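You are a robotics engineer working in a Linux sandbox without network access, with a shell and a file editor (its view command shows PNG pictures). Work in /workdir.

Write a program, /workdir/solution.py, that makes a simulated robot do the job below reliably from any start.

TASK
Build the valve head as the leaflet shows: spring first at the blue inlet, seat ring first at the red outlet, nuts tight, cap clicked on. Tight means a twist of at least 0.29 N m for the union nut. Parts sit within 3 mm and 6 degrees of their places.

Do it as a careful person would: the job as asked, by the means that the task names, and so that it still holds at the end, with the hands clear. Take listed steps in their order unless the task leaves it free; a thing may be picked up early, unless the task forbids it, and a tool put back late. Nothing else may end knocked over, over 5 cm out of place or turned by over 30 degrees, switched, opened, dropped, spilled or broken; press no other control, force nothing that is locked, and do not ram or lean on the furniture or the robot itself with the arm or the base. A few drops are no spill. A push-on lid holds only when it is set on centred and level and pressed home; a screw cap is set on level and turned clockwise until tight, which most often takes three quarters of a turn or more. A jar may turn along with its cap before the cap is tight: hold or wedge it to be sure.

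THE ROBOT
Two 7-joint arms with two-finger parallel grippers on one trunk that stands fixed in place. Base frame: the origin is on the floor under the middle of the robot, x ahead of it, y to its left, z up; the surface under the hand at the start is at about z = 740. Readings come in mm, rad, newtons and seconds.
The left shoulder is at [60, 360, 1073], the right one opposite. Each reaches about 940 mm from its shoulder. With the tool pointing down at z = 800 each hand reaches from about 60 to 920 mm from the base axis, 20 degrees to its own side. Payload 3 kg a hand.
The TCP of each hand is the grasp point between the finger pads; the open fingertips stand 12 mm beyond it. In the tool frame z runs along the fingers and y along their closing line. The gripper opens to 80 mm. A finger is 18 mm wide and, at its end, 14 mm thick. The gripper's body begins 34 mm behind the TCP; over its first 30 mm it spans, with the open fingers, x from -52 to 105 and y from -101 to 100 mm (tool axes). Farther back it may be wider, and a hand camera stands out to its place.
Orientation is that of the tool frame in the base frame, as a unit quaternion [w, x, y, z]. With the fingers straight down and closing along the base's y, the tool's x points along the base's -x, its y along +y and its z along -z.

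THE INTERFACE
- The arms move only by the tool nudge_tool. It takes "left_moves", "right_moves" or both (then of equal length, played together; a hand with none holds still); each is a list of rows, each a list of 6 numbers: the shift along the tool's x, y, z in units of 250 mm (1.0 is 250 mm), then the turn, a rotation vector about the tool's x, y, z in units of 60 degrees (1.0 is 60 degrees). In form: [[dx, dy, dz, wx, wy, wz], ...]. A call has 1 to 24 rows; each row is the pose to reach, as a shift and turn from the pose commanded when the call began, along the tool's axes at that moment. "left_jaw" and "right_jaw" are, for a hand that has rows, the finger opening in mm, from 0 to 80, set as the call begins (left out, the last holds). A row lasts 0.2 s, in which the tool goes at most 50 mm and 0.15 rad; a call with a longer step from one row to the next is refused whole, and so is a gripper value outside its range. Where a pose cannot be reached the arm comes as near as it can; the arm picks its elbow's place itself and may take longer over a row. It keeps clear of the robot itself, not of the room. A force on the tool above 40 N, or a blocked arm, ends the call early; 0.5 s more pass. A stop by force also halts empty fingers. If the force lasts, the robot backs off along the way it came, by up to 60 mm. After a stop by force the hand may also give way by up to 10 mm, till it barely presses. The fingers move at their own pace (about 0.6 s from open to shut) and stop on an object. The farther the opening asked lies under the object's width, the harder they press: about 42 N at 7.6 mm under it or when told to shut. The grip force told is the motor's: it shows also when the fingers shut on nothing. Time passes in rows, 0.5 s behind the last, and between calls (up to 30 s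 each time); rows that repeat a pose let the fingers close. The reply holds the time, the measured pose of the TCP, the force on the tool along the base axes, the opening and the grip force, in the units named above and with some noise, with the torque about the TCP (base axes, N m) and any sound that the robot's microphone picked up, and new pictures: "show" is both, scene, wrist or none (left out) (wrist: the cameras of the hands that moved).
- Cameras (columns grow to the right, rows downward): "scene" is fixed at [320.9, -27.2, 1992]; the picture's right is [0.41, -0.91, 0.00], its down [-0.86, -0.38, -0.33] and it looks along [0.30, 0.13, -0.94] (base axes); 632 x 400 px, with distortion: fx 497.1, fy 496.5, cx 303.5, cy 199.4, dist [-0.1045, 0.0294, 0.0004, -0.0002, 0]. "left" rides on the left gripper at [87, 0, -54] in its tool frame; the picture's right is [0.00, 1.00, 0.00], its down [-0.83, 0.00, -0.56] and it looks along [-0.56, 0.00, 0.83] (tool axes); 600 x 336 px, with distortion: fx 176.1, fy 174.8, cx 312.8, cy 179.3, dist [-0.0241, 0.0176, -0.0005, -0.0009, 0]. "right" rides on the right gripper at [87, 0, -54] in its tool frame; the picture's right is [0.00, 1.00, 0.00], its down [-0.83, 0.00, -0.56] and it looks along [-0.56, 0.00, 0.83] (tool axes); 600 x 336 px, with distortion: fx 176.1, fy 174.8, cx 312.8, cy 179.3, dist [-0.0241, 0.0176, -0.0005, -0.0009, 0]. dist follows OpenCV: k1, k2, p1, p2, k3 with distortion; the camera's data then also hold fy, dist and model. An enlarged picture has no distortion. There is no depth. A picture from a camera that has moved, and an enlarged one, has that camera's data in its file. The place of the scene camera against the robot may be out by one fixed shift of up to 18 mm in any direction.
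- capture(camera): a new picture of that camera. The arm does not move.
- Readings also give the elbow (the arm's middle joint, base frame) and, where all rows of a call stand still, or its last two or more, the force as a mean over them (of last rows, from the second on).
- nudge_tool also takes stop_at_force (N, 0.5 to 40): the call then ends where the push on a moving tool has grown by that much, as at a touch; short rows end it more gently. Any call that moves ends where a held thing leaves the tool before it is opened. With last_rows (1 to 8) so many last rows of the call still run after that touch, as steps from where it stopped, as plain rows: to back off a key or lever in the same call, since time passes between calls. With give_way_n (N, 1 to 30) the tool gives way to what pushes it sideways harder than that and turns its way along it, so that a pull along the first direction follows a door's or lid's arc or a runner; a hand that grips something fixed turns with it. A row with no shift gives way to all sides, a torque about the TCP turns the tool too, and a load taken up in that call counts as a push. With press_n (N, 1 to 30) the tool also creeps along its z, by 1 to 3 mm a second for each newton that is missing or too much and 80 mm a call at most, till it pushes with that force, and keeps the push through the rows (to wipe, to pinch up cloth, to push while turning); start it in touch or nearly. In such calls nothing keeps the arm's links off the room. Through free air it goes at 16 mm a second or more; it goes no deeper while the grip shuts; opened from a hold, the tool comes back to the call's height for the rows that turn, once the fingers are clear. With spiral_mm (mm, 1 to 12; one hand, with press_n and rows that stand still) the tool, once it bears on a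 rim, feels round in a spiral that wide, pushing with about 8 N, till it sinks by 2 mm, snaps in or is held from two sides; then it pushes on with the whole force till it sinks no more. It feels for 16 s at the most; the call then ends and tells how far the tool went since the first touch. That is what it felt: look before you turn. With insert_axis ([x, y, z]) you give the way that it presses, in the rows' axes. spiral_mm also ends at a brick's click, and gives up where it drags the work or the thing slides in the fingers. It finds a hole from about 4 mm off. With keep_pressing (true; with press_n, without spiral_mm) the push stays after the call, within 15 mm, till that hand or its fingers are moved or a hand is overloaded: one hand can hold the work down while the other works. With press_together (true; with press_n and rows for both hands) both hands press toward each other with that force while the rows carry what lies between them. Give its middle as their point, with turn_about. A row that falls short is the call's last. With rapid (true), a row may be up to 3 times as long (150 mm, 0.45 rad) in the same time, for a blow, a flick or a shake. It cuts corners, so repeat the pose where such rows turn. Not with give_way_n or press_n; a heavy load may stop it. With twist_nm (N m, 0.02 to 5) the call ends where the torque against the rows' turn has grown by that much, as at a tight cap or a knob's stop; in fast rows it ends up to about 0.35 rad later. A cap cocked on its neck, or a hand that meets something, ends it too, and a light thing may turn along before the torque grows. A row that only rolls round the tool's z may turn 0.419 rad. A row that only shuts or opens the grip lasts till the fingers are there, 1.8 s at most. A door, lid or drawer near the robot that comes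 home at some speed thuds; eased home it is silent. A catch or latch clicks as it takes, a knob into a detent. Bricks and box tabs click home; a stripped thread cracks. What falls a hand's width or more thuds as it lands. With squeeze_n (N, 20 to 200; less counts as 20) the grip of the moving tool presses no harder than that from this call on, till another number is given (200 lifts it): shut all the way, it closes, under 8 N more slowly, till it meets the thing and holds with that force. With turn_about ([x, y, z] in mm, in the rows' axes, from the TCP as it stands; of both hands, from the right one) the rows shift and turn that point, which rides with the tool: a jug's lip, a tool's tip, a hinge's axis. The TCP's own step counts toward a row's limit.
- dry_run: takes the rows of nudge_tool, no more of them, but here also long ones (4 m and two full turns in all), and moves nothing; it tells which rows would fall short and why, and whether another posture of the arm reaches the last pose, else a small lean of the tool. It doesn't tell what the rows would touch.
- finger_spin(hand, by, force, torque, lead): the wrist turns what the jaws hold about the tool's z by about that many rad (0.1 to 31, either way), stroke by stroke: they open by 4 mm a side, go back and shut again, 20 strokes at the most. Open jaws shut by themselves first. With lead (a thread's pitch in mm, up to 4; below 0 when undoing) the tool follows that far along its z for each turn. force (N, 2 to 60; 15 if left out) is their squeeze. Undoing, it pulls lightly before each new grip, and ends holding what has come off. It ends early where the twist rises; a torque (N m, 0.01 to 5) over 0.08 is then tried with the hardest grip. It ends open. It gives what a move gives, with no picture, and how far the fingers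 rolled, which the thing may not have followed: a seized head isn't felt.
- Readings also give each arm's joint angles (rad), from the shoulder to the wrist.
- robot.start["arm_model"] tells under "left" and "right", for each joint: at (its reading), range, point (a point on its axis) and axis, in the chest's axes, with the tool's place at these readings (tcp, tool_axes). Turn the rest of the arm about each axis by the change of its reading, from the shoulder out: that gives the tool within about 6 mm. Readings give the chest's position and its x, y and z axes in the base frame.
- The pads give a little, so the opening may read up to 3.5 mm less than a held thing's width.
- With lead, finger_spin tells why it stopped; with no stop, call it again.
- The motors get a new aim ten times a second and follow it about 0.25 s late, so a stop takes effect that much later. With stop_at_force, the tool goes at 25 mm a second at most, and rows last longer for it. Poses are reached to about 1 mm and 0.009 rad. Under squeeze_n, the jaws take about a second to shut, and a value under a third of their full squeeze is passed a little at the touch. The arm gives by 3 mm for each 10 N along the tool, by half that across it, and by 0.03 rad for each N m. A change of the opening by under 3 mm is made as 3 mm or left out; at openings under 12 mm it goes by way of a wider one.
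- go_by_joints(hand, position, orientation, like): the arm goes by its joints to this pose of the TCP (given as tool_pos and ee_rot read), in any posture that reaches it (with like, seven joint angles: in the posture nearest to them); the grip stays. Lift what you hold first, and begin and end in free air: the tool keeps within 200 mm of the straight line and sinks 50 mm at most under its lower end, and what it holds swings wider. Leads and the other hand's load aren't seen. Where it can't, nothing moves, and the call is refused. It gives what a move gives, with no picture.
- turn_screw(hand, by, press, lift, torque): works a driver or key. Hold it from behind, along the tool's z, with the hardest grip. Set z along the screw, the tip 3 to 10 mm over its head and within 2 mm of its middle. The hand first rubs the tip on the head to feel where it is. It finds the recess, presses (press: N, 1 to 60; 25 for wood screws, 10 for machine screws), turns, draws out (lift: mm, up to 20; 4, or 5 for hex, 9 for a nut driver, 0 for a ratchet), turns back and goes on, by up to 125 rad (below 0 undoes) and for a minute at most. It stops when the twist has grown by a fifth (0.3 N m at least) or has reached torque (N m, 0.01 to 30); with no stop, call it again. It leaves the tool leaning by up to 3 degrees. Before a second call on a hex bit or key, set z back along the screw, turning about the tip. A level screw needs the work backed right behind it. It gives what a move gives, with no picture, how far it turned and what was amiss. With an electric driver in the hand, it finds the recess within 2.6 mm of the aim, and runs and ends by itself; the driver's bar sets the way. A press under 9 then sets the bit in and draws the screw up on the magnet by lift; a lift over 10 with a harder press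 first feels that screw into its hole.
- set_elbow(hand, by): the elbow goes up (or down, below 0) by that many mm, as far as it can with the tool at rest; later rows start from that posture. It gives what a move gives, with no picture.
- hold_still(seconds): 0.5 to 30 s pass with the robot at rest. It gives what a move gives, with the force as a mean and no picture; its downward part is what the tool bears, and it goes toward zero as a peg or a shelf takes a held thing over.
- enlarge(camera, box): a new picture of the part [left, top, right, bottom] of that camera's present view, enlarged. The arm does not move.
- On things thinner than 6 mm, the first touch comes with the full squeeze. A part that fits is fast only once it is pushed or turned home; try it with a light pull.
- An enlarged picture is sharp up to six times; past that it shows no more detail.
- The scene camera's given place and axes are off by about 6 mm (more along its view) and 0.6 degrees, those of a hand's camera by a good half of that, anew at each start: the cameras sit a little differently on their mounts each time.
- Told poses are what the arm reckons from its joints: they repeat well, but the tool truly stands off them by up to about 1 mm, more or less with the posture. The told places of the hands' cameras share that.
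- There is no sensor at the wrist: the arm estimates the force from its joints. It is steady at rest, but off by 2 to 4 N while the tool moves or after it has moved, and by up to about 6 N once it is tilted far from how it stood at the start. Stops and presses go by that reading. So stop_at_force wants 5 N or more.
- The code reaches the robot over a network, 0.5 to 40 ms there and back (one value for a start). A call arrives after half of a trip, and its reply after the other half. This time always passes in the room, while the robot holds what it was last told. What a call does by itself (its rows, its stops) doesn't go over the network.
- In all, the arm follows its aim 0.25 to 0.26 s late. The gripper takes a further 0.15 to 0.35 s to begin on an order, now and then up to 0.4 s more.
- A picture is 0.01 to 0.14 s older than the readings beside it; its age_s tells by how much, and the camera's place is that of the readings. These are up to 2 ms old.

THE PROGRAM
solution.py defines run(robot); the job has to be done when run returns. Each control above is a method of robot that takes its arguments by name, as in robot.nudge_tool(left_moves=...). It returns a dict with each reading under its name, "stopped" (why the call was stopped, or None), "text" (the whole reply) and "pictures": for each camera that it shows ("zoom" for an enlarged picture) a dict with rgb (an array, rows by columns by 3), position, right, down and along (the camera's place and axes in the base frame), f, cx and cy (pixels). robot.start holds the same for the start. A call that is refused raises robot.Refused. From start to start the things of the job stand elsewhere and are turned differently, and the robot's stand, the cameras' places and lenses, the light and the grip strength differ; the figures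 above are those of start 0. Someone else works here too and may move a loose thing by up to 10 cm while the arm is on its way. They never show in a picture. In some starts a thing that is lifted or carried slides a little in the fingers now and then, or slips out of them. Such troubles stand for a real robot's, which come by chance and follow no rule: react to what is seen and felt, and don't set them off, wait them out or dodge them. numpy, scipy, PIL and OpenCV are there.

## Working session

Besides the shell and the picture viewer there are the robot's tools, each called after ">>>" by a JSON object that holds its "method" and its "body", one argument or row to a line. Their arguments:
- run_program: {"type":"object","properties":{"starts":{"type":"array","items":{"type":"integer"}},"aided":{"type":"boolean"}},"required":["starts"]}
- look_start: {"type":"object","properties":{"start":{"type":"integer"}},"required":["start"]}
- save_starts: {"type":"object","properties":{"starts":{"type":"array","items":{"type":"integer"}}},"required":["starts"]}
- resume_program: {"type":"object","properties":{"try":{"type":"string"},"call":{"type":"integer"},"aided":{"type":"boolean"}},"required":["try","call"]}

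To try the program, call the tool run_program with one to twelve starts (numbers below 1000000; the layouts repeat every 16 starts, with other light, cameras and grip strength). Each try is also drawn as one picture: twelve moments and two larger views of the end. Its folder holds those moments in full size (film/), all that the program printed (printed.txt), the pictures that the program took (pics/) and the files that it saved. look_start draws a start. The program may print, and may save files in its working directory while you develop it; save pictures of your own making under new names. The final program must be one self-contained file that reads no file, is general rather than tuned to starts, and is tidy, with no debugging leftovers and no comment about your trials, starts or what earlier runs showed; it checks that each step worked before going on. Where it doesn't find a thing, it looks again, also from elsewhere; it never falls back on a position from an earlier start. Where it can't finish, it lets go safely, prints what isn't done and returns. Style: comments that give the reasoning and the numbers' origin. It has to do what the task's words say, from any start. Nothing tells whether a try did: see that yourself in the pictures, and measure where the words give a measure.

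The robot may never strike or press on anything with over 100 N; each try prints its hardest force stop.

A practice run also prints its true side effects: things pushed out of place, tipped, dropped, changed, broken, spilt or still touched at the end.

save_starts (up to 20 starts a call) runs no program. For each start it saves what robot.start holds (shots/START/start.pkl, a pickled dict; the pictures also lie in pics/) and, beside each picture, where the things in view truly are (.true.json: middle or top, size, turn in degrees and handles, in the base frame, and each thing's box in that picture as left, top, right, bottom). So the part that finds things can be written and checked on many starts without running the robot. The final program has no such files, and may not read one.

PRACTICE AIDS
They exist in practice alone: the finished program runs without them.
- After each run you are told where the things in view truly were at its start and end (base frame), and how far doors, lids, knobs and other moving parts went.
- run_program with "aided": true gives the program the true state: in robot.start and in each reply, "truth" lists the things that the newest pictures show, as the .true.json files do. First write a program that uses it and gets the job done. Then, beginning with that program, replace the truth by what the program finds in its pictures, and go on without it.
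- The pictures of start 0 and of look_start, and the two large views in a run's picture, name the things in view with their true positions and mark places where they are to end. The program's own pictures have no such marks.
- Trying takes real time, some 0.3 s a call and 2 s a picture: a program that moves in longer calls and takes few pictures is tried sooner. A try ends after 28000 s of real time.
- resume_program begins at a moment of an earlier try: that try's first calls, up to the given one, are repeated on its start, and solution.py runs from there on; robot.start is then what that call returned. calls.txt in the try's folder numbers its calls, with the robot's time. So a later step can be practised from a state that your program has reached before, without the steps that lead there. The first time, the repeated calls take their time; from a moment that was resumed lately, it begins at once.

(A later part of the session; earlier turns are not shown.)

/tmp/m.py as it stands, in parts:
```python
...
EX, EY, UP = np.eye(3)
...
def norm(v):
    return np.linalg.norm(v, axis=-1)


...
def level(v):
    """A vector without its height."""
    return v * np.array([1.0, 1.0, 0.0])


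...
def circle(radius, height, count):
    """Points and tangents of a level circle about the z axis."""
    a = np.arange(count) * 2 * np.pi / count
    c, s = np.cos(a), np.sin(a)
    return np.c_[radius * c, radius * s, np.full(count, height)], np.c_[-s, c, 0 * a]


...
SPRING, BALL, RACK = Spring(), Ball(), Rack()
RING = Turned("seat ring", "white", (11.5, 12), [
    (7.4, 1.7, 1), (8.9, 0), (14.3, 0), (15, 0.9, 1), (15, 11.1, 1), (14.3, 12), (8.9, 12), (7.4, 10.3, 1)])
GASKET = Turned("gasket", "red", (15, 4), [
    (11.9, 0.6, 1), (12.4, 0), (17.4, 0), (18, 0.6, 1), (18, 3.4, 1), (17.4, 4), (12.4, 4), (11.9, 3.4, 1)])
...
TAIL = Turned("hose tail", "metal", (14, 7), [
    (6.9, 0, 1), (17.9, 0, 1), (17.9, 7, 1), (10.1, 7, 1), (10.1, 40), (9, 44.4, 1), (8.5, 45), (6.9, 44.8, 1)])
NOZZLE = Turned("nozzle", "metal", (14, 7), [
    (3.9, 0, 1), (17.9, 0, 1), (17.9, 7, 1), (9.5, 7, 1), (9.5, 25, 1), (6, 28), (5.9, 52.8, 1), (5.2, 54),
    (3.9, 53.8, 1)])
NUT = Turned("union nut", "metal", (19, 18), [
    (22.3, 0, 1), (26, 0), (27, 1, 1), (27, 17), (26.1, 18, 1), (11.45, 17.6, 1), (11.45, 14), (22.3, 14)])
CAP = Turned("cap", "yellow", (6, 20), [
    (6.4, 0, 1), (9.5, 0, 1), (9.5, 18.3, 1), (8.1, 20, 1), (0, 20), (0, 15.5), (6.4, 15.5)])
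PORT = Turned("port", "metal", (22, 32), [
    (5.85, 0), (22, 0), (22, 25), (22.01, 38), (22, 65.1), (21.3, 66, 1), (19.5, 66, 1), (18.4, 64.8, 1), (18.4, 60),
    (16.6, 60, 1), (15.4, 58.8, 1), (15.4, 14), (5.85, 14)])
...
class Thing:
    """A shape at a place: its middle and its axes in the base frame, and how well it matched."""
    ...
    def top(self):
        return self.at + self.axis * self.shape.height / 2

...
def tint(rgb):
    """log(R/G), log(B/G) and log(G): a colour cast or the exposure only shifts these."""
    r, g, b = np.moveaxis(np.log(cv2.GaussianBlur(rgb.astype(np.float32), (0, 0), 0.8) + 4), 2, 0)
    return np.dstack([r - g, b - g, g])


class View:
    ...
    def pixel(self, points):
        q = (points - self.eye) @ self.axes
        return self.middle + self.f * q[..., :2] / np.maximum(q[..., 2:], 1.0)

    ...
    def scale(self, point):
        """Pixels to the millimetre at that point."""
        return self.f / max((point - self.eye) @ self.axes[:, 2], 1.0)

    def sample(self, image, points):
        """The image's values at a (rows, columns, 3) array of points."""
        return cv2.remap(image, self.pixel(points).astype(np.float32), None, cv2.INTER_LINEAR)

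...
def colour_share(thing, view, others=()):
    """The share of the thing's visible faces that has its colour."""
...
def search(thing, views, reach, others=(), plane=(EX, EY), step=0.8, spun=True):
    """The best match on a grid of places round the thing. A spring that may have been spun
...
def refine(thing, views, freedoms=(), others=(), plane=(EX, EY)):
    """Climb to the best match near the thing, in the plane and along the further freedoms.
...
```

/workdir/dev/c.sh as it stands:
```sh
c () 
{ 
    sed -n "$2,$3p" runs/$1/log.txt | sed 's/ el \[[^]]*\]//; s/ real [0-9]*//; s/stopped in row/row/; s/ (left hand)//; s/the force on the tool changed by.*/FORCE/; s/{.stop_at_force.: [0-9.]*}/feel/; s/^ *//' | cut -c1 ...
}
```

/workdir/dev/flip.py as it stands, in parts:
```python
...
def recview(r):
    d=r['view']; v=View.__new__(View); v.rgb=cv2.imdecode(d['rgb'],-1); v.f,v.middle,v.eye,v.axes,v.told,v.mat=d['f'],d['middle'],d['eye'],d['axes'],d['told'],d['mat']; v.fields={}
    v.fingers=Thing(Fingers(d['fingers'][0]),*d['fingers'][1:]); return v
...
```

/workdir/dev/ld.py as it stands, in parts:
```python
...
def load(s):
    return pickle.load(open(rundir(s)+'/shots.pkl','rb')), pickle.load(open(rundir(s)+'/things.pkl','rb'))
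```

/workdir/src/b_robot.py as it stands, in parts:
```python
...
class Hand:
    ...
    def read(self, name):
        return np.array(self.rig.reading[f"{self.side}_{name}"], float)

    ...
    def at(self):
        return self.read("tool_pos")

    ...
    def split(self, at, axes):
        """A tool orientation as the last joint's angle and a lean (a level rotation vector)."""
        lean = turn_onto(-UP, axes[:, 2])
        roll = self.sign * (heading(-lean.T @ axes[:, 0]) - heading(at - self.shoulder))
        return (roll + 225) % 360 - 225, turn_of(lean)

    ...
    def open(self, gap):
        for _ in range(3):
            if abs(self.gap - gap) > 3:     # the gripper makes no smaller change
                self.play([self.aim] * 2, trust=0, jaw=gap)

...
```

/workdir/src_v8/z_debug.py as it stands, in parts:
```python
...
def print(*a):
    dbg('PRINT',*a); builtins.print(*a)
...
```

```bash
cd /workdir; cat > dev/presence2.py <<'EOF'
exec(open('/workdir/dev/flip.py').read().split('SH=')[0])
NAMES={s.name:s for s in (SPRING,RING,BALL,GASKET,PORT,TAIL,NOZZLE,NUT,CAP)}
data=pickle.load(open('/tmp/pres.pkl','rb'))
H={('spring',):24.5,('seat ring',):20,('spring','ball'):41,('seat ring','ball'):33,('spring','ball','seat ring'):53,('seat ring','ball','spring'):49}
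def test(d,want):
    v=recview(d); port=Thing(PORT,d['others'][0][1]); top=port.at[2]-33
    stack=[port]+[Thing(NAMES[want[k]],level(port.at)+UP*(top+H[want[:k+1]])) for k in range(len(want)-1)]
    s=NAMES[want[-1]]; at=level(port.at)+UP*(top+H[want])
    raised=[h for h in ((0,10,20,30,40) if s is not BALL else (0,)) if at[2]-s.height/2+h<port.top[2]+2]
    M=[refine(search(Thing(s,at+UP*h),[v],5,stack),[v],(),stack) for h in raised]
    m=max(M,key=lambda m:m.score-0.004*m.at[2]); return m.score,M[0].score,colour_share(M[0],v,stack)
for want,absent in [(('spring',),('seat ring',)),(('seat ring',),('spring',)),(('spring','ball'),('spring',)),(('seat ring','ball'),('seat ring',)),(('spring','ball','seat ring'),('spring','ball')),(('seat ring','ball','spring'),('seat ring','ball'))]:
    for name,state in (('present',want),('absent',absent)):
        R=np.array([test(d,want) for d in data if d['below']+(d['shape'],)==state][::2])
        print(want,name,'best',np.sort(R[:,0])[[0,1,len(R)//2,-2,-1]].round(2),'h0',np.sort(R[:,1])[[0,1,len(R)//2,-2,-1]].round(2),'col',np.sort(R[:,2])[[0,1,len(R)//2,-2,-1]].round(2),flush=True)
T=[]
for state in H:
    row=[]
    for d in [d for d in data if d['below']+(d['shape'],)==state][::5][:7]:
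        v=recview(d); p=d['others'][0][1]+UP*25; c=v.pixel(p); k=220/(46*v.scale(p))
        row.append(cv2.warpAffine(v.rgb,np.array([[k,0,110-k*c[0]],[0,k,110-k*c[1]]]),(220,220)))
    T.append(np.hstack(row))
cv2.imwrite('/tmp/t.jpg',np.vstack(T)[...,::-1])
EOF
python dev/presence2.py
```

```text
('spring',) present best [0.39 0.42 0.5  0.57 0.66] h0 [0.39 0.42 0.5  0.57 0.66] col [1. 1. 1. 1. 1.]
('spring',) absent best [0.22 0.22 0.28 0.42 0.42] h0 [0.15 0.15 0.19 0.27 0.28] col [0.91 1.   1.   1.   1.  ]
('seat ring',) present best [0.58 0.76 0.81 0.83 0.84] h0 [0.36 0.76 0.81 0.83 0.84] col [0.   0.   0.   0.   0.75]
('seat ring',) absent best [0.5  0.51 0.56 0.63 0.67] h0 [0.46 0.49 0.53 0.57 0.59] col [0.   0.   0.   0.09 0.17]
('spring', 'ball') present best [0.6  0.61 0.71 0.84 0.86] h0 [0.6  0.61 0.71 0.84 0.86] col [0.83 0.91 1.   1.   1.  ]
('spring', 'ball') absent best [0.63 0.65 0.72 0.75 0.76] h0 [0.63 0.65 0.72 0.75 0.76] col [0.51 0.51 0.92 1.   1.  ]
('seat ring', 'ball') present best [0.69 0.73 0.81 0.85 0.87] h0 [0.69 0.73 0.81 0.85 0.87] col [0.76 0.83 1.   1.   1.  ]
('seat ring', 'ball') absent best [0.38 0.38 0.45 0.49 0.61] h0 [0.38 0.38 0.45 0.49 0.61] col [0.37 0.42 1.   1.   1.  ]
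('spring', 'ball', 'seat ring') present best [0.52 0.62 0.78 0.86 0.93] h0 [0.52 0.57 0.78 0.86 0.93] col [0.   0.07 1.   1.   1.  ]
('spring', 'ball', 'seat ring') absent best [0.53 0.55 0.6  0.64 0.66] h0 [0.4  0.4  0.45 0.52 0.53] col [0. 0. 0. 0. 0.]
('seat ring', 'ball', 'spring') present best [0.47 0.49 0.56 0.59 0.64] h0 [0.39 0.43 0.48 0.58 0.64] col [1. 1. 1. 1. 1.]
('seat ring', 'ball', 'spring') absent best [0.31 0.32 0.36 0.44 0.48] h0 [0.25 0.28 0.35 0.38 0.44] col [0.9  0.91 1.   1.   1.  ]
```

View /tmp/t.jpg

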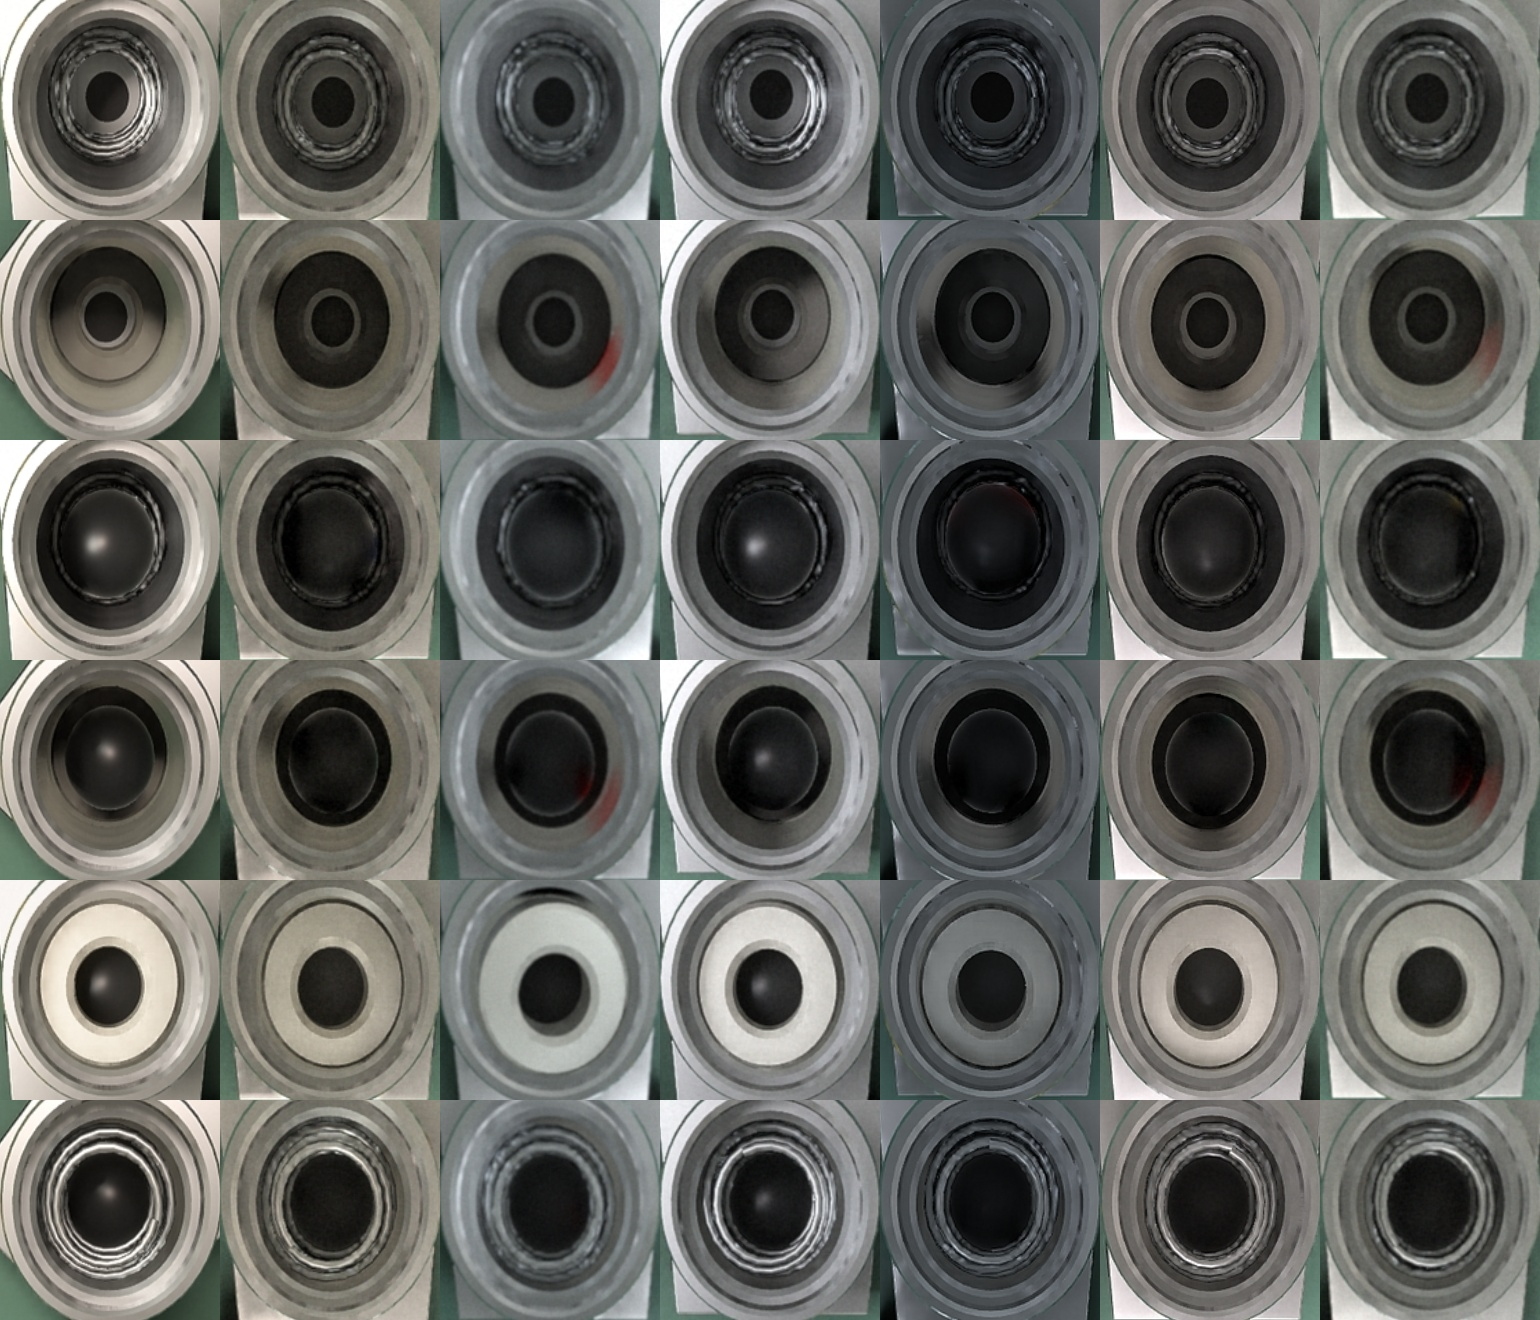

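```bash
cd /workdir; cat > dev/presence3.py <<'EOF'
exec(open('/workdir/dev/flip.py').read().split('SH=')[0])
if not os.path.exists('/tmp/pres3.pkl'):
  data=[]
  for f in sorted(glob.glob('/workdir/runs/0[45]*/rec.pkl')):
    try: rec=pickle.load(open(f,'rb'))
    except Exception: continue
    for i,r in enumerate(rec[:-1]):
        n=rec[i+1]
        if r['ctx']=='inspect' and r['shape']=='port' and n['ctx']=='inspect' and n['truth']:
            state=tuple(o[0] for o in n['others'])[1:]+(n['shape'],); at=n['others'][0][1]
            if norm(level(n['truth']['centre']-at))<3:
                v=recview(n); g=tint(v.rgb)[...,2].copy(); P={}
                for z in (-10,10,33):
                    P[z]=v.sample(g,np.array([at+circle(r,z,36)[0] for r in np.arange(0,24)]))
                data.append(dict(run=f.split('/')[3],state=state,P=P,z=n['truth']['centre'][2],tilt=n['truth']['tilt']))
  pickle.dump(data,open('/tmp/pres3.pkl','wb'))
data=pickle.load(open('/tmp/pres3.pkl','rb'))
def prof(d,z,R): return d['P'][z][:R].mean(1)
for z,R in ((-10,17),(10,14),(10,16)):
  for name,met in (('std',lambda a,b:(a-b).std()),('ptp',lambda a,b:np.ptp(a-b))):
    ch=collections.defaultdict(list); same=[]
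    for run in {d['run'] for d in data}:
        D=[d for d in data if d['run']==run]
        for i,a in enumerate(D):
            for b in D[i+1:]:
                m=met(prof(a,z,R),prof(b,z,R))
                if b['state'][:-1]==a['state'] and (a['tilt']<6 or a['state'][-1]=='ball'): ch[b['state']].append(m)
                if a['state']==b['state'] and a['z']==b['z'] and a['tilt']<6 and b['tilt']<6 and a['state'][-1]!='gasket': same.append(m)
    print(z,R,name,'same',len(same),np.percentile(same,[50,90,100]).round(2))
    for k,v in ch.items(): print('    ',k,len(v),np.percentile(v,[0,5,50]).round(2))
EOF
python dev/presence3.py
```

```text
-10 17 std same 29 [0.13 0.33 0.44]
     ('spring', 'ball') 56 [0.54 0.55 0.68]
     ('seat ring', 'ball') 53 [0.33 0.34 0.42]
     ('spring', 'ball', 'seat ring') 58 [0.59 0.63 0.8 ]
     ('seat ring', 'ball', 'spring') 72 [0.49 0.51 0.6 ]
     ('spring', 'ball', 'seat ring', 'gasket') 52 [0.21 0.22 0.25]
     ('seat ring', 'ball', 'spring', 'gasket') 74 [0.08 0.1  0.18]
-10 17 ptp same 29 [0.55 1.23 1.68]
     ('spring', 'ball') 56 [1.38 1.42 1.81]
     ('seat ring', 'ball') 53 [1.09 1.11 1.26]
     ('spring', 'ball', 'seat ring') 58 [1.54 1.64 2.07]
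     ('seat ring', 'ball', 'spring') 72 [1.33 1.5  1.8 ]
     ('spring', 'ball', 'seat ring', 'gasket') 52 [0.59 0.62 0.83]
     ('seat ring', 'ball', 'spring', 'gasket') 74 [0.3  0.37 0.61]
10 14 std same 29 [0.13 0.3  0.35]
     ('spring', 'ball') 56 [0.51 0.53 0.68]
     ('seat ring', 'ball') 53 [0.27 0.29 0.39]
     ('spring', 'ball', 'seat ring') 58 [0.63 0.72 0.82]
     ('seat ring', 'ball', 'spring') 72 [0.45 0.5  0.61]
     ('spring', 'ball', 'seat ring', 'gasket') 52 [0.14 0.16 0.2 ]
     ('seat ring', 'ball', 'spring', 'gasket') 74 [0.11 0.13 0.19]
10 14 ptp same 29 [0.44 0.95 1.24]
     ('spring', 'ball') 56 [1.39 1.45 1.86]
     ('seat ring', 'ball') 53 [0.87 0.92 1.18]
     ('spring', 'ball', 'seat ring') 58 [1.53 1.77 2.07]
     ('seat ring', 'ball', 'spring') 72 [1.21 1.38 1.87]
     ('spring', 'ball', 'seat ring', 'gasket') 52 [0.52 0.54 0.71]
     ('seat ring', 'ball', 'spring', 'gasket') 74 [0.38 0.45 0.68]
10 16 std same 29 [0.12 0.28 0.33]
     ('spring', 'ball') 56 [0.48 0.51 0.64]
     ('seat ring', 'ball') 53 [0.26 0.27 0.37]
     ('spring', 'ball', 'seat ring') 58 [0.63 0.71 0.84]
     ('seat ring', 'ball', 'spring') 72 [0.45 0.48 0.58]
     ('spring', 'ball', 'seat ring', 'gasket') 52 [0.25 0.27 0.3 ]
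     ('seat ring', 'ball', 'spring', 'gasket') 74 [0.14 0.15 0.21]
10 16 ptp same 29 [0.44 0.95 1.24]
     ('spring', 'ball') 56 [1.39 1.45 1.86]
     ('seat ring', 'ball') 53 [0.87 0.92 1.18]
     ('spring', 'ball', 'seat ring') 58 [1.53 1.77 2.1 ]
     ('seat ring', 'ball', 'spring') 72 [1.21 1.38 1.9 ]
     ('spring', 'ball', 'seat ring', 'gasket') 52 [0.74 0.8  0.98]
     ('seat ring', 'ball', 'spring', 'gasket') 74 [0.47 0.54 0.7 ]
```

```bash
cd /workdir; . dev/c.sh; grep -n "PRINT\|^> fit\|^> set_down\|^> shove\|  hunt\|40 N\|OFF" runs/058_start1615/log.txt | cut -c1-170 | sed -n 8,60p
```

```text
310:> set_down [] call 201 real 181
360:> fit ['seat ring blue'] call 235 real 208
405:> fit ['spring red'] call 261 real 228
447:> fit ['gasket blue'] call 285 real 249
481:> set_down [] call 306 real 266
483:PRINT Trying again: the arm was stopped on its way.
484:> set_down [] call 307 real 267
546:> fit ['gasket red'] call 351 real 305
616:> fit ['hose tail blue'] call 398 real 342
667:PRINT Trying again: the hose tail sits askew on the blue port.
690:> set_down [] call 444 real 386
697:PRINT Trying again: the hose tail slipped out of the fingers.
763:  hunt [682.0, 238.0, 740.0] 28 -> ([678.5, 237.1, 754.0], 103, 0.52) truth [([678.0, 236.0, 755.0], 102)]
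785:> set_down [] call 518 real 439
795:PRINT Trying again: the arm was stopped on its way.
796:> set_down [] call 524 real 445
799:PRINT Trying again: the hose tail slipped out of the fingers.
862:  hunt [696.0, 248.0, 740.0] 28 -> ([693.8, 246.9, 753.2], 102, 0.43) truth [([693.0, 246.0, 754.0], 102)]
884:> set_down [] call 593 real 486
946:> fit ['nozzle red'] call 636 real 529
979:> set_down [] call 658 real 545
1033:> fit ['union nut red'] call 696 real 583
1233:> fit ['union nut blue'] call 877 real 886
1427:> fit ['cap red'] call 1052 real 1150
1481:PRINT The valve head is built.
```

```bash
cd /workdir; . dev/c.sh; grep -n "PRINT\|^> fit\|^> set_down\|^> shove\|  hunt\|40 N\|OFF\|TILTED ('red\|^  grip" runs/058_start1616/log.txt | cut -c1-150 | awk '/fit \[.gasket blue/{p=1} /hose tail/{p=0} p'
```

```text
407:> fit ['gasket blue'] call 275 real 248
411:  grip left [832.1, 12.1, 764.0] yaw -50 pitch 25 lack 2.4
423:  grip left [827.4, 11.4, 765.1] yaw -21 pitch 20 lack 4.5
434:PRINT Trying again: the fingers did not close on the gasket as they should.
438:  grip left [828.8, 10.7, 765.6] yaw 159 pitch -20 lack 3.7
445:  TILTED ('red gasket', (833.0, 15.0, 752.0)) 13
455:  grip left [829.7, 11.2, 761.6] yaw -50 pitch 25 lack 6.0
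464:PRINT Trying again: the fingers met something above the gasket.
503:  grip left [838.9, 111.0, 766.4] yaw -180 pitch -10 lack 72.1
518:  grip left [838.3, 111.7, 766.4] yaw -180 pitch -10 lack 0.7
536:> set_down [] call 378 real 326
543:  TILTED ('red gasket', (717.0, 61.0, 801.0)) 10
552:  grip left [741.6, 75.8, 752.8] yaw -140 pitch 0 lack 4.9
562:  grip left [741.2, 76.2, 752.8] yaw -150 pitch 0 lack 4.4
591:> fit ['gasket red'] call 415 real 356
595:  grip left [834.8, 15.0, 764.6] yaw -50 pitch 25 lack 4.5
606:  grip left [832.2, 11.7, 762.1] yaw -50 pitch 25 lack 6.3
615:PRINT Trying again: the fingers met something above the gasket.
681:  hunt [841.0, 16.0, 742.0] 24 -> ([832.9, 14.2, 752.3], 13, 0.7) truth [([624.0, -54.0, 802.0], 0), ([833.0, 15.0, 752.0], 13)]
682:PRINT Trying again: there was no room to take the gasket.
686:  grip left [832.1, 13.0, 762.9] yaw -49 pitch 25 lack 4.4
698:  grip left [831.9, 13.0, 762.9] yaw -49 pitch 25 lack 4.1
721:  TILTED ('red gasket', (836.0, 14.0, 753.0)) 20
724:> set_down [] call 510 real 423
728:PRINT Trying again: the gasket slipped out of the fingers.
739:  TILTED ('red gasket', (836.0, 14.0, 752.0)) 13
796:  hunt [844.0, 15.0, 742.0] 24 -> ([835.5, 13.4, 752.6], 13, 0.74) truth [([624.0, -54.0, 802.0], 0), ([836.0, 14.0, 752.0], 13)]
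797:PRINT Trying again: there was no room to take the gasket.
801:  grip left [832.6, 10.6, 761.2] yaw -50 pitch 25 lack 7.1
813:  grip left [832.0, 11.4, 761.2] yaw -50 pitch 25 lack 6.4
822:PRINT Trying again: the fingers met something above the gasket.
890:  hunt [843.0, 15.0, 742.0] 24 -> ([835.6, 13.1, 752.3], 12, 0.65) truth [([624.0, -54.0, 802.0], 0), ([836.0, 14.0, 752.0], 13)]
891:PRINT Trying again: there was no room to take the gasket.
895:  grip left [832.8, 10.3, 761.2] yaw -50 pitch 25 lack 6.9
905:  grip left [832.0, 11.2, 761.2] yaw -50 pitch 25 lack 6.3
942:PRINT Trying again: the rack is in the way of the fingers.
946:  grip left [831.9, 11.5, 761.2] yaw -50 pitch 25 lack 6.3
957:  grip left [838.0, 3.1, 761.4] yaw 150 pitch -25 lack 30.8
969:PRINT Trying again: the fingers met something above the gasket.
1036:  hunt [842.0, 1.0, 742.0] 24 -> ([836.2, 4.0, 748.7], 0, 0.72) truth [([624.0, -54.0, 802.0], 0), ([836.0, 5.0, 748.0], 0)]
1037:PRINT Trying again: there was no room to take the gasket.
1041:  grip left [837.3, 3.4, 761.2] yaw 150 pitch -25 lack 14.1
1059:  grip left [836.8, 3.2, 761.2] yaw 150 pitch -25 lack 34.1
1077:PRINT Trying again: the fingers met something above the gasket.
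1123:  grip left [830.4, 2.9, 765.0] yaw -10 pitch 25 lack 6.2
1136:  grip left [838.8, 4.7, 761.2] yaw 150 pitch -25 lack 25.5
1152:PRINT Trying again: the fingers met something above the gasket.
1194:  grip left [828.9, 7.4, 764.2] yaw -10 pitch 32 lack 2.2
1206:  grip left [837.6, 2.6, 761.2] yaw -40 pitch 25 lack 22.5
1219:  TILTED ('red gasket', (822.0, 16.0, 753.0)) 15
1222:> set_down [] call 916 real 685
1226:  TILTED ('red gasket', (822.0, 16.0, 818.0)) 15
1242:  grip left [668.3, 125.9, 752.8] yaw -60 pitch 0 lack 4.9
1252:  grip left [671.3, 120.2, 752.8] yaw -70 pitch 0 lack 4.9
1264:PRINT Trying again: the gasket slipped out of the fingers.
1301:  grip left [670.0, 120.0, 752.8] yaw 30 pitch 0 lack 4.9
1312:  grip left [670.6, 120.8, 752.8] yaw -60 pitch 0 lack 4.4
```

```bash
cd /workdir; . dev/c.sh; c 058_start1615 470 486 | cut -c1-200; sed -n 482p runs/058_start1615/log.txt | cut -c1-400; echo; c 058_start1615 636 700; echo; c 058_start1615 783 800;  sed -n 794p runs/058_start1615/log.txt | cut -c1-400
```

```text
mv l t=420.9 n=9 feel p=[787.7, 48.0, 771.6] gap 45.1/0.0 F [-0.5, -0.1, 0.9] Tz 0.01 
mv l t=422.6 n=6 feel p=[787.9, 48.0, 761.0] gap 45.1/0.1 F [0.5, -0.4, 1.6] Tz 0.07 
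mv l t=423.5 n=2  p=[787.8, 48.1, 762.3] gap 45.1/0.0 F [0.1, -0.7, 1.0] Tz -0.08 
> close_on [] call 301
mv l t=425.1 n=2 {'squeeze_n': 20, 'left_jaw': 24.0} p=[787.8, 48.2, 762.3] gap 34.8/18.8 F [0.1, -0.7, 1.0] Tz -0.08 
mv l t=426.4 n=5  p=[789.1, 44.7, 762.8] gap 24.1/2.5 F [-0.4, -0.2, 0.4] Tz 0.03 ['row 5: the held thing left the tool; the commanded pose is now the measured one']
mv l t=428.2 n=7 feel p=[794.5, 31.2, 763.6] gap 24.1/3.0 F [0.0, 0.6, 0.0] Tz -0.01 ['left hand out of reach, approached as far as the arm can: row 6 (row 6: the ar
mv l t=429.1 n=2  p=[794.6, 31.2, 763.6] gap 24.1/2.6 F [-0.6, 1.3, 0.3] Tz -0.03 
TILTED ('red gasket', (794.0, 33.0, 753.0)) 16
fit#96 [close_on] gasket at [794.6, 34.3, 754.2] tilt 15.6 score 0.71 col 1.00 | err [0.6, 1.3, 1.2] tilt 16
load [2.71, 0.48, 9.48] gap 24.1
> set_down [] call 306
mv l t=430.3 n=3  p=[793.9, 30.8, 806.5] gap 24.1/2.1 F [0.5, -0.3, -0.2] Tz 0.03 ['row 3: the held thing left the tool; the commanded pose is now the measured one']
PRINT Trying again: the arm was stopped on its way.
> set_down [] call 307
mv l t=431.4 n=2  p=[793.9, 30.2, 828.9] gap 24.1/3.3 F [1.0, -1.2, 0.4] Tz 0.08 
mv l t=432.7 n=4  p=[793.8, 30.3, 828.5] gap 24.1/2.5 F [1.0, -1.1, 0.4] Tz 0.09 
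    mv l t=430.3 n=3  p=[793.9, 30.8, 806.5] gap 24.1/2.1 F [0.5, -0.3, -0.2] Tz 0.03 el [349.0, 209.0, 1087.0] ['stopped in row 3 (left hand): the held thing left the tool; the commanded pose is now the measured one']

mv l t=573.3 n=4  p=[700.3, 129.8, 828.4] gap 20.0/17.4 F [0.7, 0.3, -1.3] Tz -0.16 
mv l t=575.6 n=9  p=[601.6, 125.9, 881.6] gap 20.0/17.8 F [0.2, -0.2, -1.4] Tz -0.14 
mv l t=576.7 n=3  p=[601.6, 125.9, 882.4] gap 20.0/18.3 F [0.4, -0.1, -1.0] Tz -0.16 
fit#122 [check_load] hose tail at [600.8, 125.2, 870.3] tilt 0.3 score 0.69 col 0.88 | err [-0.2, -0.8, 0.3] tilt 0
load [-1.35, 0.31, 11.81] True
fit#123 [align] port at [603.3, 125.7, 773.3] tilt 0.0 score 0.45 col 0.00 
mv l t=577.9 n=2  p=[604.2, 126.2, 882.5] gap 20.0/17.1 F [-0.6, -0.2, -0.9] Tz -0.06 
mv l t=580.2 n=9 feel p=[604.0, 126.2, 844.0] gap 20.0/17.3 F [0.7, 0.0, 0.1] Tz 0.01 
fit#124 [check_load] hose tail at [603.4, 125.5, 831.6] tilt 0.3 score 0.70 col 0.88 | err [-0.6, -0.5, -0.4] tilt 0
load [-1.35, 0.32, 11.81] True
mv l t=581.8 n=5 feel p=[604.1, 126.1, 840.5] gap 20.0/18.0 F [0.4, -1.2, 4.6] Tz -0.1 
mv l t=582.8 n=2 feel p=[604.1, 126.1, 840.5] gap 20.0/17.7 F [0.4, -1.0, 4.5] Tz -0.1 
mv l t=584.5 n=2 {'left_jaw': 29.0} p=[604.1, 126.2, 840.5] gap 29.2/0.2 F [0.9, 0.0, 1.1] Tz -0.07 
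mv l t=585.9 n=4  p=[604.0, 126.8, 851.5] gap 29.2/0.1 F [1.4, 0.0, -0.5] Tz -0.03 
> confirm ['hose tail blue'] call 419
> inspect ['hose tail blue'] call 419
mv l t=587.5 n=5  p=[582.1, 114.1, 880.9] gap 29.2/0.1 F [0.1, -0.3, 0.1] Tz -0.07 
fit#125 [inspect] hose tail at [603.2, 125.6, 828.1] tilt 3.3 score 0.78 col 1.00 | err [0.2, 0.6, 0.1] tilt 3
> inspect ['hose tail blue'] call 421
mv l t=590.0 n=9  p=[602.9, 101.2, 881.6] gap 29.2/0.1 F [0.1, 0.9, -0.3] Tz -0.01 
mv l t=591.1 n=3  p=[602.9, 101.2, 881.6] gap 29.2/0.0 F [0.1, 0.6, 0.0] Tz 0.01 
fit#126 [inspect] hose tail at [603.4, 125.2, 827.6] tilt 3.4 score 0.72 col 1.00 | err [0.4, 0.2, -0.4] tilt 3
> inspect ['hose tail blue'] call 424
mv l t=593.7 n=9  p=[592.8, 120.0, 881.1] gap 29.2/0.0 F [1.1, -0.8, -0.1] Tz -0.07 
mv l t=596.0 n=9  p=[582.5, 138.0, 881.1] gap 29.2/0.2 F [1.4, -1.5, -0.2] Tz -0.08 
mv l t=597.2 n=3  p=[582.5, 138.2, 880.8] gap 29.2/0.1 F [1.5, -1.2, 0.0] Tz -0.04 
fit#127 [inspect] hose tail at [603.3, 125.4, 828.3] tilt 3.3 score 0.75 col 1.00 | err [0.3, 0.4, 0.3] tilt 3
> inspect ['hose tail blue'] call 428
mv l t=599.7 n=9  p=[582.3, 116.1, 880.7] gap 29.2/0.0 F [0.4, 0.6, -0.7] Tz -0.05 
mv l t=601.0 n=4  p=[582.0, 114.3, 880.6] gap 29.2/0.0 F [0.7, 1.2, -0.5] Tz -0.12 
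fit#128 [inspect] hose tail at [603.1, 125.3, 828.4] tilt 3.3 score 0.76 col 1.00 | err [0.1, 0.3, 0.4] tilt 3
PRINT Trying again: the hose tail sits askew on the blue port.
> pick ['hose tail'] call 431
> locate ['hose tail'] call 431
> plan [] call 431
grip left [603.1, 125.3, 839.9] yaw -150 pitch 0 lack 0.0
mv l t=604.6 n=5  p=[603.0, 125.3, 895.2] gap 29.2/0.1 F [-0.5, -0.4, -0.4] Tz -0.1 
mv l t=606.0 n=2 {'left_jaw': 41.8} p=[603.0, 125.3, 895.2] gap 42.2/0.1 F [-0.5, -0.5, -0.4] Tz -0.1 
> examine [] call 433
fit#129 [examine] hose tail at [602.9, 125.5, 827.5] tilt 3.9 score 0.71 col 1.00 | err [-0.1, 0.5, -0.5] tilt 3
mv l t=608.5 n=9  p=[595.0, 128.1, 894.9] gap 42.2/0.1 F [1.6, -1.2, -0.5] Tz -0.02 
mv l t=609.4 n=2  p=[595.0, 128.0, 895.0] gap 42.2/0.0 F [1.6, -1.1, -0.5] Tz -0.02 
fit#130 [examine] hose tail at [602.9, 125.5, 827.8] tilt 3.6 score 0.71 col 1.00 | err [-0.1, 0.5, -0.2] tilt 3
> plan [] call 437
grip left [603.0, 125.5, 839.3] yaw 160 pitch 0 lack 0.0
mv l t=612.9 n=4  p=[603.1, 125.5, 879.0] gap 42.2/0.0 F [0.3, -0.2, -0.6] Tz -0.08 
fit#131 [pick] hose tail at [602.9, 125.6, 827.8] tilt 3.6 score 0.73 col 1.00 | err [-0.1, 0.6, -0.2] tilt 3
mv l t=613.9 n=2  p=[603.1, 125.5, 879.1] gap 42.2/0.1 F [0.2, -0.2, -0.5] Tz -0.08 
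mv l t=615.8 n=7 feel p=[603.0, 125.9, 849.7] gap 42.2/0.1 F [0.3, -0.3, 1.3] Tz -0.03 
mv l t=617.8 n=7 feel p=[602.5, 126.0, 839.7] gap 42.2/0.0 F [1.0, 0.3, 1.2] Tz 0.06 
> close_on [] call 442
mv l t=619.7 n=2 {'squeeze_n': 20, 'left_jaw': 0.0} p=[603.2, 125.2, 839.9] gap 20.4/17.7 F [1.0, -0.4, 3.3] Tz -0.04 
fit#132 [close_on] hose tail at [602.4, 125.3, 827.8] tilt 2.4 score 0.63 col 1.00 | err [-0.6, 0.3, -0.2] tilt 2
load [-0.76, 0.2, 12.09] gap 20.4
> set_down [] call 444
mv l t=620.8 n=2  p=[603.2, 125.9, 854.2] gap 20.4/17.9 F [1.8, 0.1, -0.9] Tz -0.18 
mv l t=622.1 n=4  p=[603.2, 125.5, 854.3] gap 20.4/17.8 F [1.6, 0.1, -1.0] Tz -0.21 
fit#133 [check_load] hose tail at [602.5, 125.7, 842.1] tilt 2.9 score 0.63 col 1.00 | err [-0.5, 0.7, 0.1] tilt 2
load [-0.76, 0.13, 12.09] False
mv tuck t=623.5 p=[603.3, 125.7, 854.3] q [28.0, 26.0, -5.0] like [32.0, 26.0, -10.0] 
mv l t=625.6 n=9  p=[656.4, 182.6, 830.6] gap 8.9/0.0 F [0.8, 0.1, 0.4] Tz 0.0 ['row 7: the held thing left the tool; the commanded pose is now the measured one']
PRINT Trying again: the hose tail slipped out of the fingers.
> pick ['hose tail'] call 449
> locate ['hose tail'] call 449
> survey [] call 449

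fit#136 [close_on] hose tail at [678.5, 237.0, 754.4] tilt 101.3 score 0.71 col 1.00 | err [0.5, 1.0, 0.4] tilt 102
load [1.7, 0.07, 1.9] gap 20.0
> set_down [] call 518
mv l t=723.0 n=2  p=[678.1, 236.3, 780.4] gap 20.0/18.5 F [0.6, -0.2, -1.9] Tz -0.07 
mv l t=724.3 n=4  p=[678.2, 236.2, 780.5] gap 20.0/18.4 F [0.5, -0.1, -1.8] Tz -0.06 
LEAN 25 roll -100 True joints [10.0, 43.0, -4.0, 100.0, 36.0, 50.0, -131.0]
TILTED ('barbed hose tail', (678.0, 236.0, 778.0)) 102
fit#137 [check_load] hose tail at [678.6, 236.8, 778.0] tilt 100.0 score 0.73 col 1.00 | err [0.6, 0.8, -0.0] tilt 102
load [1.74, 0.2, 1.97] False
mv l t=727.0 n=9  p=[690.8, 246.4, 774.3] gap 20.0/18.2 F [0.5, 0.0, -0.2] Tz 0.0 
mv tuck t=728.0 p=[690.8, 246.6, 774.3] q [14.0, 44.0, -7.0] like [15.0, 45.0, -9.0] 
mv l t=729.8 n=9  p=[698.2, 250.7, 778.2] gap 7.0/15.3 F [-5.5, 1.7, 16.4] Tz -0.09 ['row 6: the held thing left the tool; the commanded pose is now the measured one
PRINT Trying again: the arm was stopped on its way.
> set_down [] call 524
mv l t=730.8 n=2  p=[697.7, 251.8, 792.8] gap 0.0/0.1 F [0.0, -0.1, 0.0] Tz 0.02 
mv l t=732.1 n=4  p=[698.2, 250.9, 793.1] gap 0.0/0.1 F [0.4, 0.4, 0.0] Tz -0.05 
PRINT Trying again: the hose tail slipped out of the fingers.
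> pick ['hose tail'] call 526
    mv l t=729.8 n=9  p=[698.2, 250.7, 778.2] gap 7.0/15.3 F [-5.5, 1.7, 16.4] Tz -0.09 el [328.0, 282.0, 1243.0] ['stopped in row 6 (left hand): the held thing left the tool; the commanded pose is now the measured one']
```

```bash
cd /workdir; . dev/c.sh; c 058_start1616 407 465 | grep -v "^> "; echo; c 058_start1616 684 730| grep -v "^> "; grep -n "the force on the tool [^c]\|force stop\|exceed\|above" runs/058_start1616/log.txt | grep -v PRINT | cut -c1-330
```

```text
grip left [832.1, 12.1, 764.0] yaw -50 pitch 25 lack 2.4
mv l t=380.6 n=9  p=[780.8, -0.9, 833.5] gap 37.2/0.0 F [1.1, -1.3, -0.5] Tz 0.06 
mv l t=382.3 n=6  p=[831.8, 12.2, 818.9] gap 37.2/0.1 F [1.9, -2.2, -0.4] Tz -0.07 
LEAN 25 roll -26 True joints [29.0, 68.0, -10.0, 56.0, 32.0, 38.0, -46.0]
mv l t=383.4 n=2 {'left_jaw': 45.0} p=[831.8, 12.2, 818.9] gap 45.2/0.1 F [1.9, -2.3, -0.3] Tz -0.07 
fit#86 [examine] gasket at [832.3, 14.4, 755.6] tilt 3.0 score 0.86 col 1.00 | err [0.3, -0.6, 0.6] tilt 3
mv l t=386.0 n=9  p=[819.1, 13.9, 821.3] gap 45.2/0.1 F [-1.9, -0.7, 0.5] Tz -0.05 
mv l t=387.5 n=5  p=[817.1, 14.5, 821.9] gap 45.2/0.1 F [-0.2, -0.6, 1.5] Tz -0.05 
fit#87 [examine] gasket at [832.1, 14.6, 755.5] tilt 3.3 score 0.82 col 1.00 | err [0.1, -0.4, 0.5] tilt 3
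fit#88 [examine] gasket at [832.0, 14.6, 755.7] tilt 3.4 score 0.81 col 1.00 | err [-0.0, -0.4, 0.7] tilt 3
grip left [827.4, 11.4, 765.1] yaw -21 pitch 20 lack 4.5
mv l t=390.5 n=7  p=[827.4, 11.1, 804.8] gap 45.2/0.1 F [-1.4, -1.2, 0.7] Tz 0.04 
fit#89 [pick] gasket at [831.6, 14.6, 755.7] tilt 3.4 score 0.84 col 1.00 | err [-0.4, -0.4, 0.7] tilt 3
rack [835.5, 41.3, 740.4] yaw 0.2 score 0.75
mv l t=391.6 n=2  p=[828.3, 11.1, 804.7] gap 45.2/0.1 F [-0.5, -0.8, 0.1] Tz -0.02 
mv l t=393.5 n=7 feel p=[828.6, 11.3, 775.4] gap 45.2/0.0 F [-0.6, -1.5, 0.8] Tz 0.16 
mv l t=394.4 n=2  p=[828.7, 11.2, 775.7] gap 45.2/0.0 F [-0.5, -1.5, 0.6] Tz 0.16 
mv l t=396.3 n=7 feel p=[829.0, 10.3, 766.0] gap 45.2/0.0 F [1.0, -0.9, 0.2] Tz 0.06 
mv l t=397.6 n=2 {'squeeze_n': 20, 'left_jaw': 24.0} p=[829.0, 10.0, 766.2] gap 24.4/0.4 F [0.2, -2.2, 0.6] Tz 0.04 
mv l t=399.0 n=2 {'left_jaw': 45.0} p=[828.9, 10.0, 766.2] gap 45.2/0.1 F [0.3, -1.5, 0.5] Tz 0.05 
PRINT Trying again: the fingers did not close on the gasket as they should.
grip left [828.8, 10.7, 765.6] yaw 159 pitch -20 lack 3.7
mv l t=401.0 n=3  p=[828.7, 10.0, 796.8] gap 45.2/0.0 F [0.8, -1.7, -0.2] Tz 0.02 
mv l t=403.3 n=9  p=[829.2, 9.6, 799.2] gap 45.2/0.1 F [-0.5, -0.7, -1.7] Tz 0.11 
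mv l t=405.6 n=9  p=[829.0, 10.4, 818.2] gap 45.2/0.1 F [-0.6, -0.7, -0.5] Tz 0.04 
mv l t=407.9 n=9  p=[829.0, 10.7, 820.7] gap 45.2/0.1 F [-0.2, -1.5, 0.3] Tz -0.02 
mv l t=408.9 n=2  p=[829.0, 10.6, 820.8] gap 45.2/0.0 F [-0.2, -1.5, 0.1] Tz -0.02 
TILTED ('red gasket', (833.0, 15.0, 752.0)) 13
fit#90 [examine] gasket at [832.5, 14.0, 752.5] tilt 12.9 score 0.91 col 1.00 | err [-0.5, -1.0, 0.5] tilt 13
mv l t=411.5 n=9  p=[822.4, 8.6, 816.1] gap 45.2/0.0 F [-0.9, -1.1, 0.9] Tz -0.08 
mv l t=413.8 n=9  p=[817.0, 6.3, 809.7] gap 45.2/0.1 F [-0.3, -1.2, 1.4] Tz -0.06 
mv l t=416.1 n=9  p=[810.9, 3.9, 809.7] gap 45.2/0.1 F [-1.5, -0.2, 2.0] Tz 0.11 
mv l t=418.4 n=9  p=[804.7, 1.7, 809.8] gap 45.2/0.0 F [0.9, 0.1, 1.0] Tz 0.07 
mv l t=419.4 n=2  p=[804.7, 1.9, 809.7] gap 45.2/0.0 F [0.8, 0.0, 1.1] Tz 0.07 
fit#91 [examine] gasket at [832.5, 14.0, 752.6] tilt 12.8 score 0.84 col 1.00 | err [-0.5, -1.0, 0.6] tilt 13
fit#92 [examine] gasket at [832.5, 14.0, 752.6] tilt 12.7 score 0.84 col 1.00 | err [-0.5, -1.0, 0.6] tilt 13
grip left [829.7, 11.2, 761.6] yaw -50 pitch 25 lack 6.0
mv l t=422.8 n=9  p=[819.7, 7.4, 810.7] gap 45.2/0.1 F [-1.0, -1.2, 0.0] Tz 0.01 
mv l t=425.1 n=9  p=[829.4, 10.9, 814.9] gap 45.2/0.0 F [0.3, -2.4, -1.1] Tz 0.12 
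LEAN 25 roll -26 True joints [28.0, 67.0, -9.0, 57.0, 31.0, 36.0, -45.0]
fit#93 [pick] gasket at [833.0, 14.4, 752.6] tilt 12.7 score 0.83 col 0.95 | err [-0.0, -0.6, 0.6] tilt 13
rack [836.3, 41.5, 740.4] yaw 0.2 score 0.80
mv l t=426.2 n=2  p=[832.0, 13.1, 814.3] gap 45.2/0.0 F [0.5, -2.4, 0.1] Tz 0.13 
mv l t=428.7 n=10 feel p=[831.8, 12.6, 772.3] gap 45.2/0.1 F [0.2, -1.2, -2.1] Tz 0.17 
mv l t=430.3 n=7 feel p=[831.8, 13.1, 766.7] gap 45.2/0.0 F [0.4, -2.7, -1.4] Tz 0.14 ["row 5: FORCE
PRINT Trying again: the fingers met something above the gasket.

grip left [832.1, 13.0, 762.9] yaw -49 pitch 25 lack 4.4
mv l t=674.3 n=9  p=[813.1, 2.5, 825.4] gap 45.8/0.2 F [-0.9, -1.6, -0.1] Tz 0.19 
mv l t=676.6 n=9  p=[832.0, 13.1, 817.9] gap 45.8/0.0 F [-1.0, -1.9, -1.3] Tz 0.13 
mv l t=677.4 n=1  p=[832.0, 13.0, 817.9] gap 45.8/0.0 F [-1.1, -1.9, -1.3] Tz 0.13 
LEAN 25 roll -26 True joints [12.0, 69.0, 18.0, 55.0, -2.0, 37.0, -32.0]
fit#114 [examine] gasket at [832.9, 13.9, 752.5] tilt 12.8 score 0.80 col 0.95 | err [-0.1, -1.1, 0.5] tilt 13
mv l t=679.9 n=9  p=[820.1, 13.1, 819.1] gap 45.8/0.0 F [-0.7, 0.5, -0.3] Tz -0.08 
mv l t=681.4 n=5  p=[818.1, 13.8, 819.1] gap 45.8/0.0 F [0.5, -0.3, 1.1] Tz -0.01 
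fit#115 [examine] gasket at [832.7, 14.1, 752.6] tilt 12.7 score 0.82 col 1.00 | err [-0.3, -0.9, 0.6] tilt 13
fit#116 [examine] gasket at [832.7, 14.1, 752.6] tilt 12.7 score 0.82 col 1.00 | err [-0.3, -0.9, 0.6] tilt 13
grip left [831.9, 13.0, 762.9] yaw -49 pitch 25 lack 4.1
mv l t=685.1 n=9  p=[828.9, 13.8, 815.7] gap 45.8/0.0 F [-0.1, -2.2, -0.9] Tz 0.08 
mv l t=686.6 n=5  p=[831.5, 13.0, 815.0] gap 45.8/0.0 F [1.0, -0.7, 0.3] Tz -0.14 
LEAN 25 roll -26 True joints [12.0, 69.0, 18.0, 56.0, -2.0, 36.0, -32.0]
fit#117 [pick] gasket at [833.0, 14.3, 752.6] tilt 12.7 score 0.81 col 0.95 | err [0.0, -0.7, 0.6] tilt 13
rack [836.5, 41.4, 740.4] yaw 0.2 score 0.78
mv l t=687.6 n=2  p=[832.2, 13.0, 815.5] gap 45.8/0.1 F [-0.3, -1.2, -0.1] Tz -0.04 
mv l t=690.1 n=10 feel p=[832.0, 12.9, 772.7] gap 45.8/0.0 F [0.2, -1.4, -0.1] Tz 0.0 
mv l t=691.8 n=6 feel p=[833.2, 12.7, 764.8] gap 45.8/0.4 F [2.1, -2.2, 3.6] Tz -0.01 
mv l t=692.8 n=2  p=[833.3, 12.5, 764.6] gap 45.8/0.1 F [1.3, -2.3, 3.8] Tz 0.0 
mv l t=693.7 n=2  p=[833.0, 12.6, 764.6] gap 46.0/0.5 F [5.0, -3.5, 3.3] Tz -0.1 
mv l t=694.6 n=2  p=[833.0, 12.6, 764.5] gap 46.0/0.2 F [4.5, -3.4, 5.0] Tz -0.09 
mv l t=695.5 n=2  p=[832.9, 12.5, 764.5] gap 46.2/1.5 F [7.6, -4.8, 4.8] Tz -0.17 
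mv l t=696.4 n=2  p=[833.2, 12.4, 764.6] gap 46.0/0.4 F [7.5, -7.2, 7.0] Tz -0.19 
mv l t=697.5 n=2 {'squeeze_n': 20, 'left_jaw': 24.0} p=[835.2, 14.5, 764.7] gap 25.2/2.8 F [1.4, -3.1, -0.5] Tz 0.1 ['row 1: the force on the tool passed its limit a
mv l t=698.9 n=2 {'left_jaw': 45.0} p=[835.0, 14.7, 765.1] gap 45.2/0.0 F [0.0, -1.0, -0.6] Tz 0.13 
mv l t=699.8 n=2  p=[834.5, 14.3, 765.5] gap 45.8/1.6 F [2.7, -0.6, -1.2] Tz 0.09 
mv l t=700.7 n=2  p=[834.3, 14.2, 765.5] gap 46.2/2.4 F [4.0, -0.1, -1.9] Tz 0.08 
mv l t=701.6 n=2  p=[832.4, 10.5, 765.9] gap 45.2/0.0 F [0.9, -0.1, -0.5] Tz -0.02 
mv l t=702.5 n=2  p=[832.7, 12.1, 765.6] gap 45.2/0.1 F [0.9, -0.4, -1.4] Tz -0.01 
mv l t=703.5 n=2  p=[832.7, 12.0, 765.8] gap 45.2/0.1 F [0.4, -0.9, -1.0] Tz -0.01 
mv l t=704.8 n=2 {'squeeze_n': 20, 'left_jaw': 24.0} p=[832.5, 11.7, 767.2] gap 24.6/1.6 F [-1.8, -1.5, 1.5] Tz -0.03 
TILTED ('red gasket', (836.0, 14.0, 753.0)) 20
fit#118 [close_on] gasket at [836.4, 7.5, 752.8] tilt 10.1 score 0.26 col 0.79 | err [0.4, -6.5, -0.2] tilt 20
load [0.87, 1.07, 15.49] gap 24.6
mv l t=706.1 n=3  p=[832.8, 11.7, 815.1] gap 24.0/0.1 F [0.3, -1.2, -2.0] Tz -0.08 
mv l t=707.4 n=4  p=[832.8, 11.6, 815.1] gap 24.0/0.2 F [0.4, -1.1, -1.8] Tz -0.09 
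LEAN 25 roll -26 True joints [12.0, 70.0, 18.0, 54.0, -2.0, 37.0, -33.0]
PRINT Trying again: the gasket slipped out of the fingers.
713:    mv l t=697.5 n=2 {'squeeze_n': 20, 'left_jaw': 24.0} p=[835.2, 14.5, 764.7] gap 25.2/2.8 F [1.4, -3.1, -0.5] Tz 0.1 el [370.0, 258.0, 1060.0] ['stopped in row 1 (left hand): the force on the tool passed its limit at 41 N (the readings are from after the stop); the commanded pose is now the mea']
```

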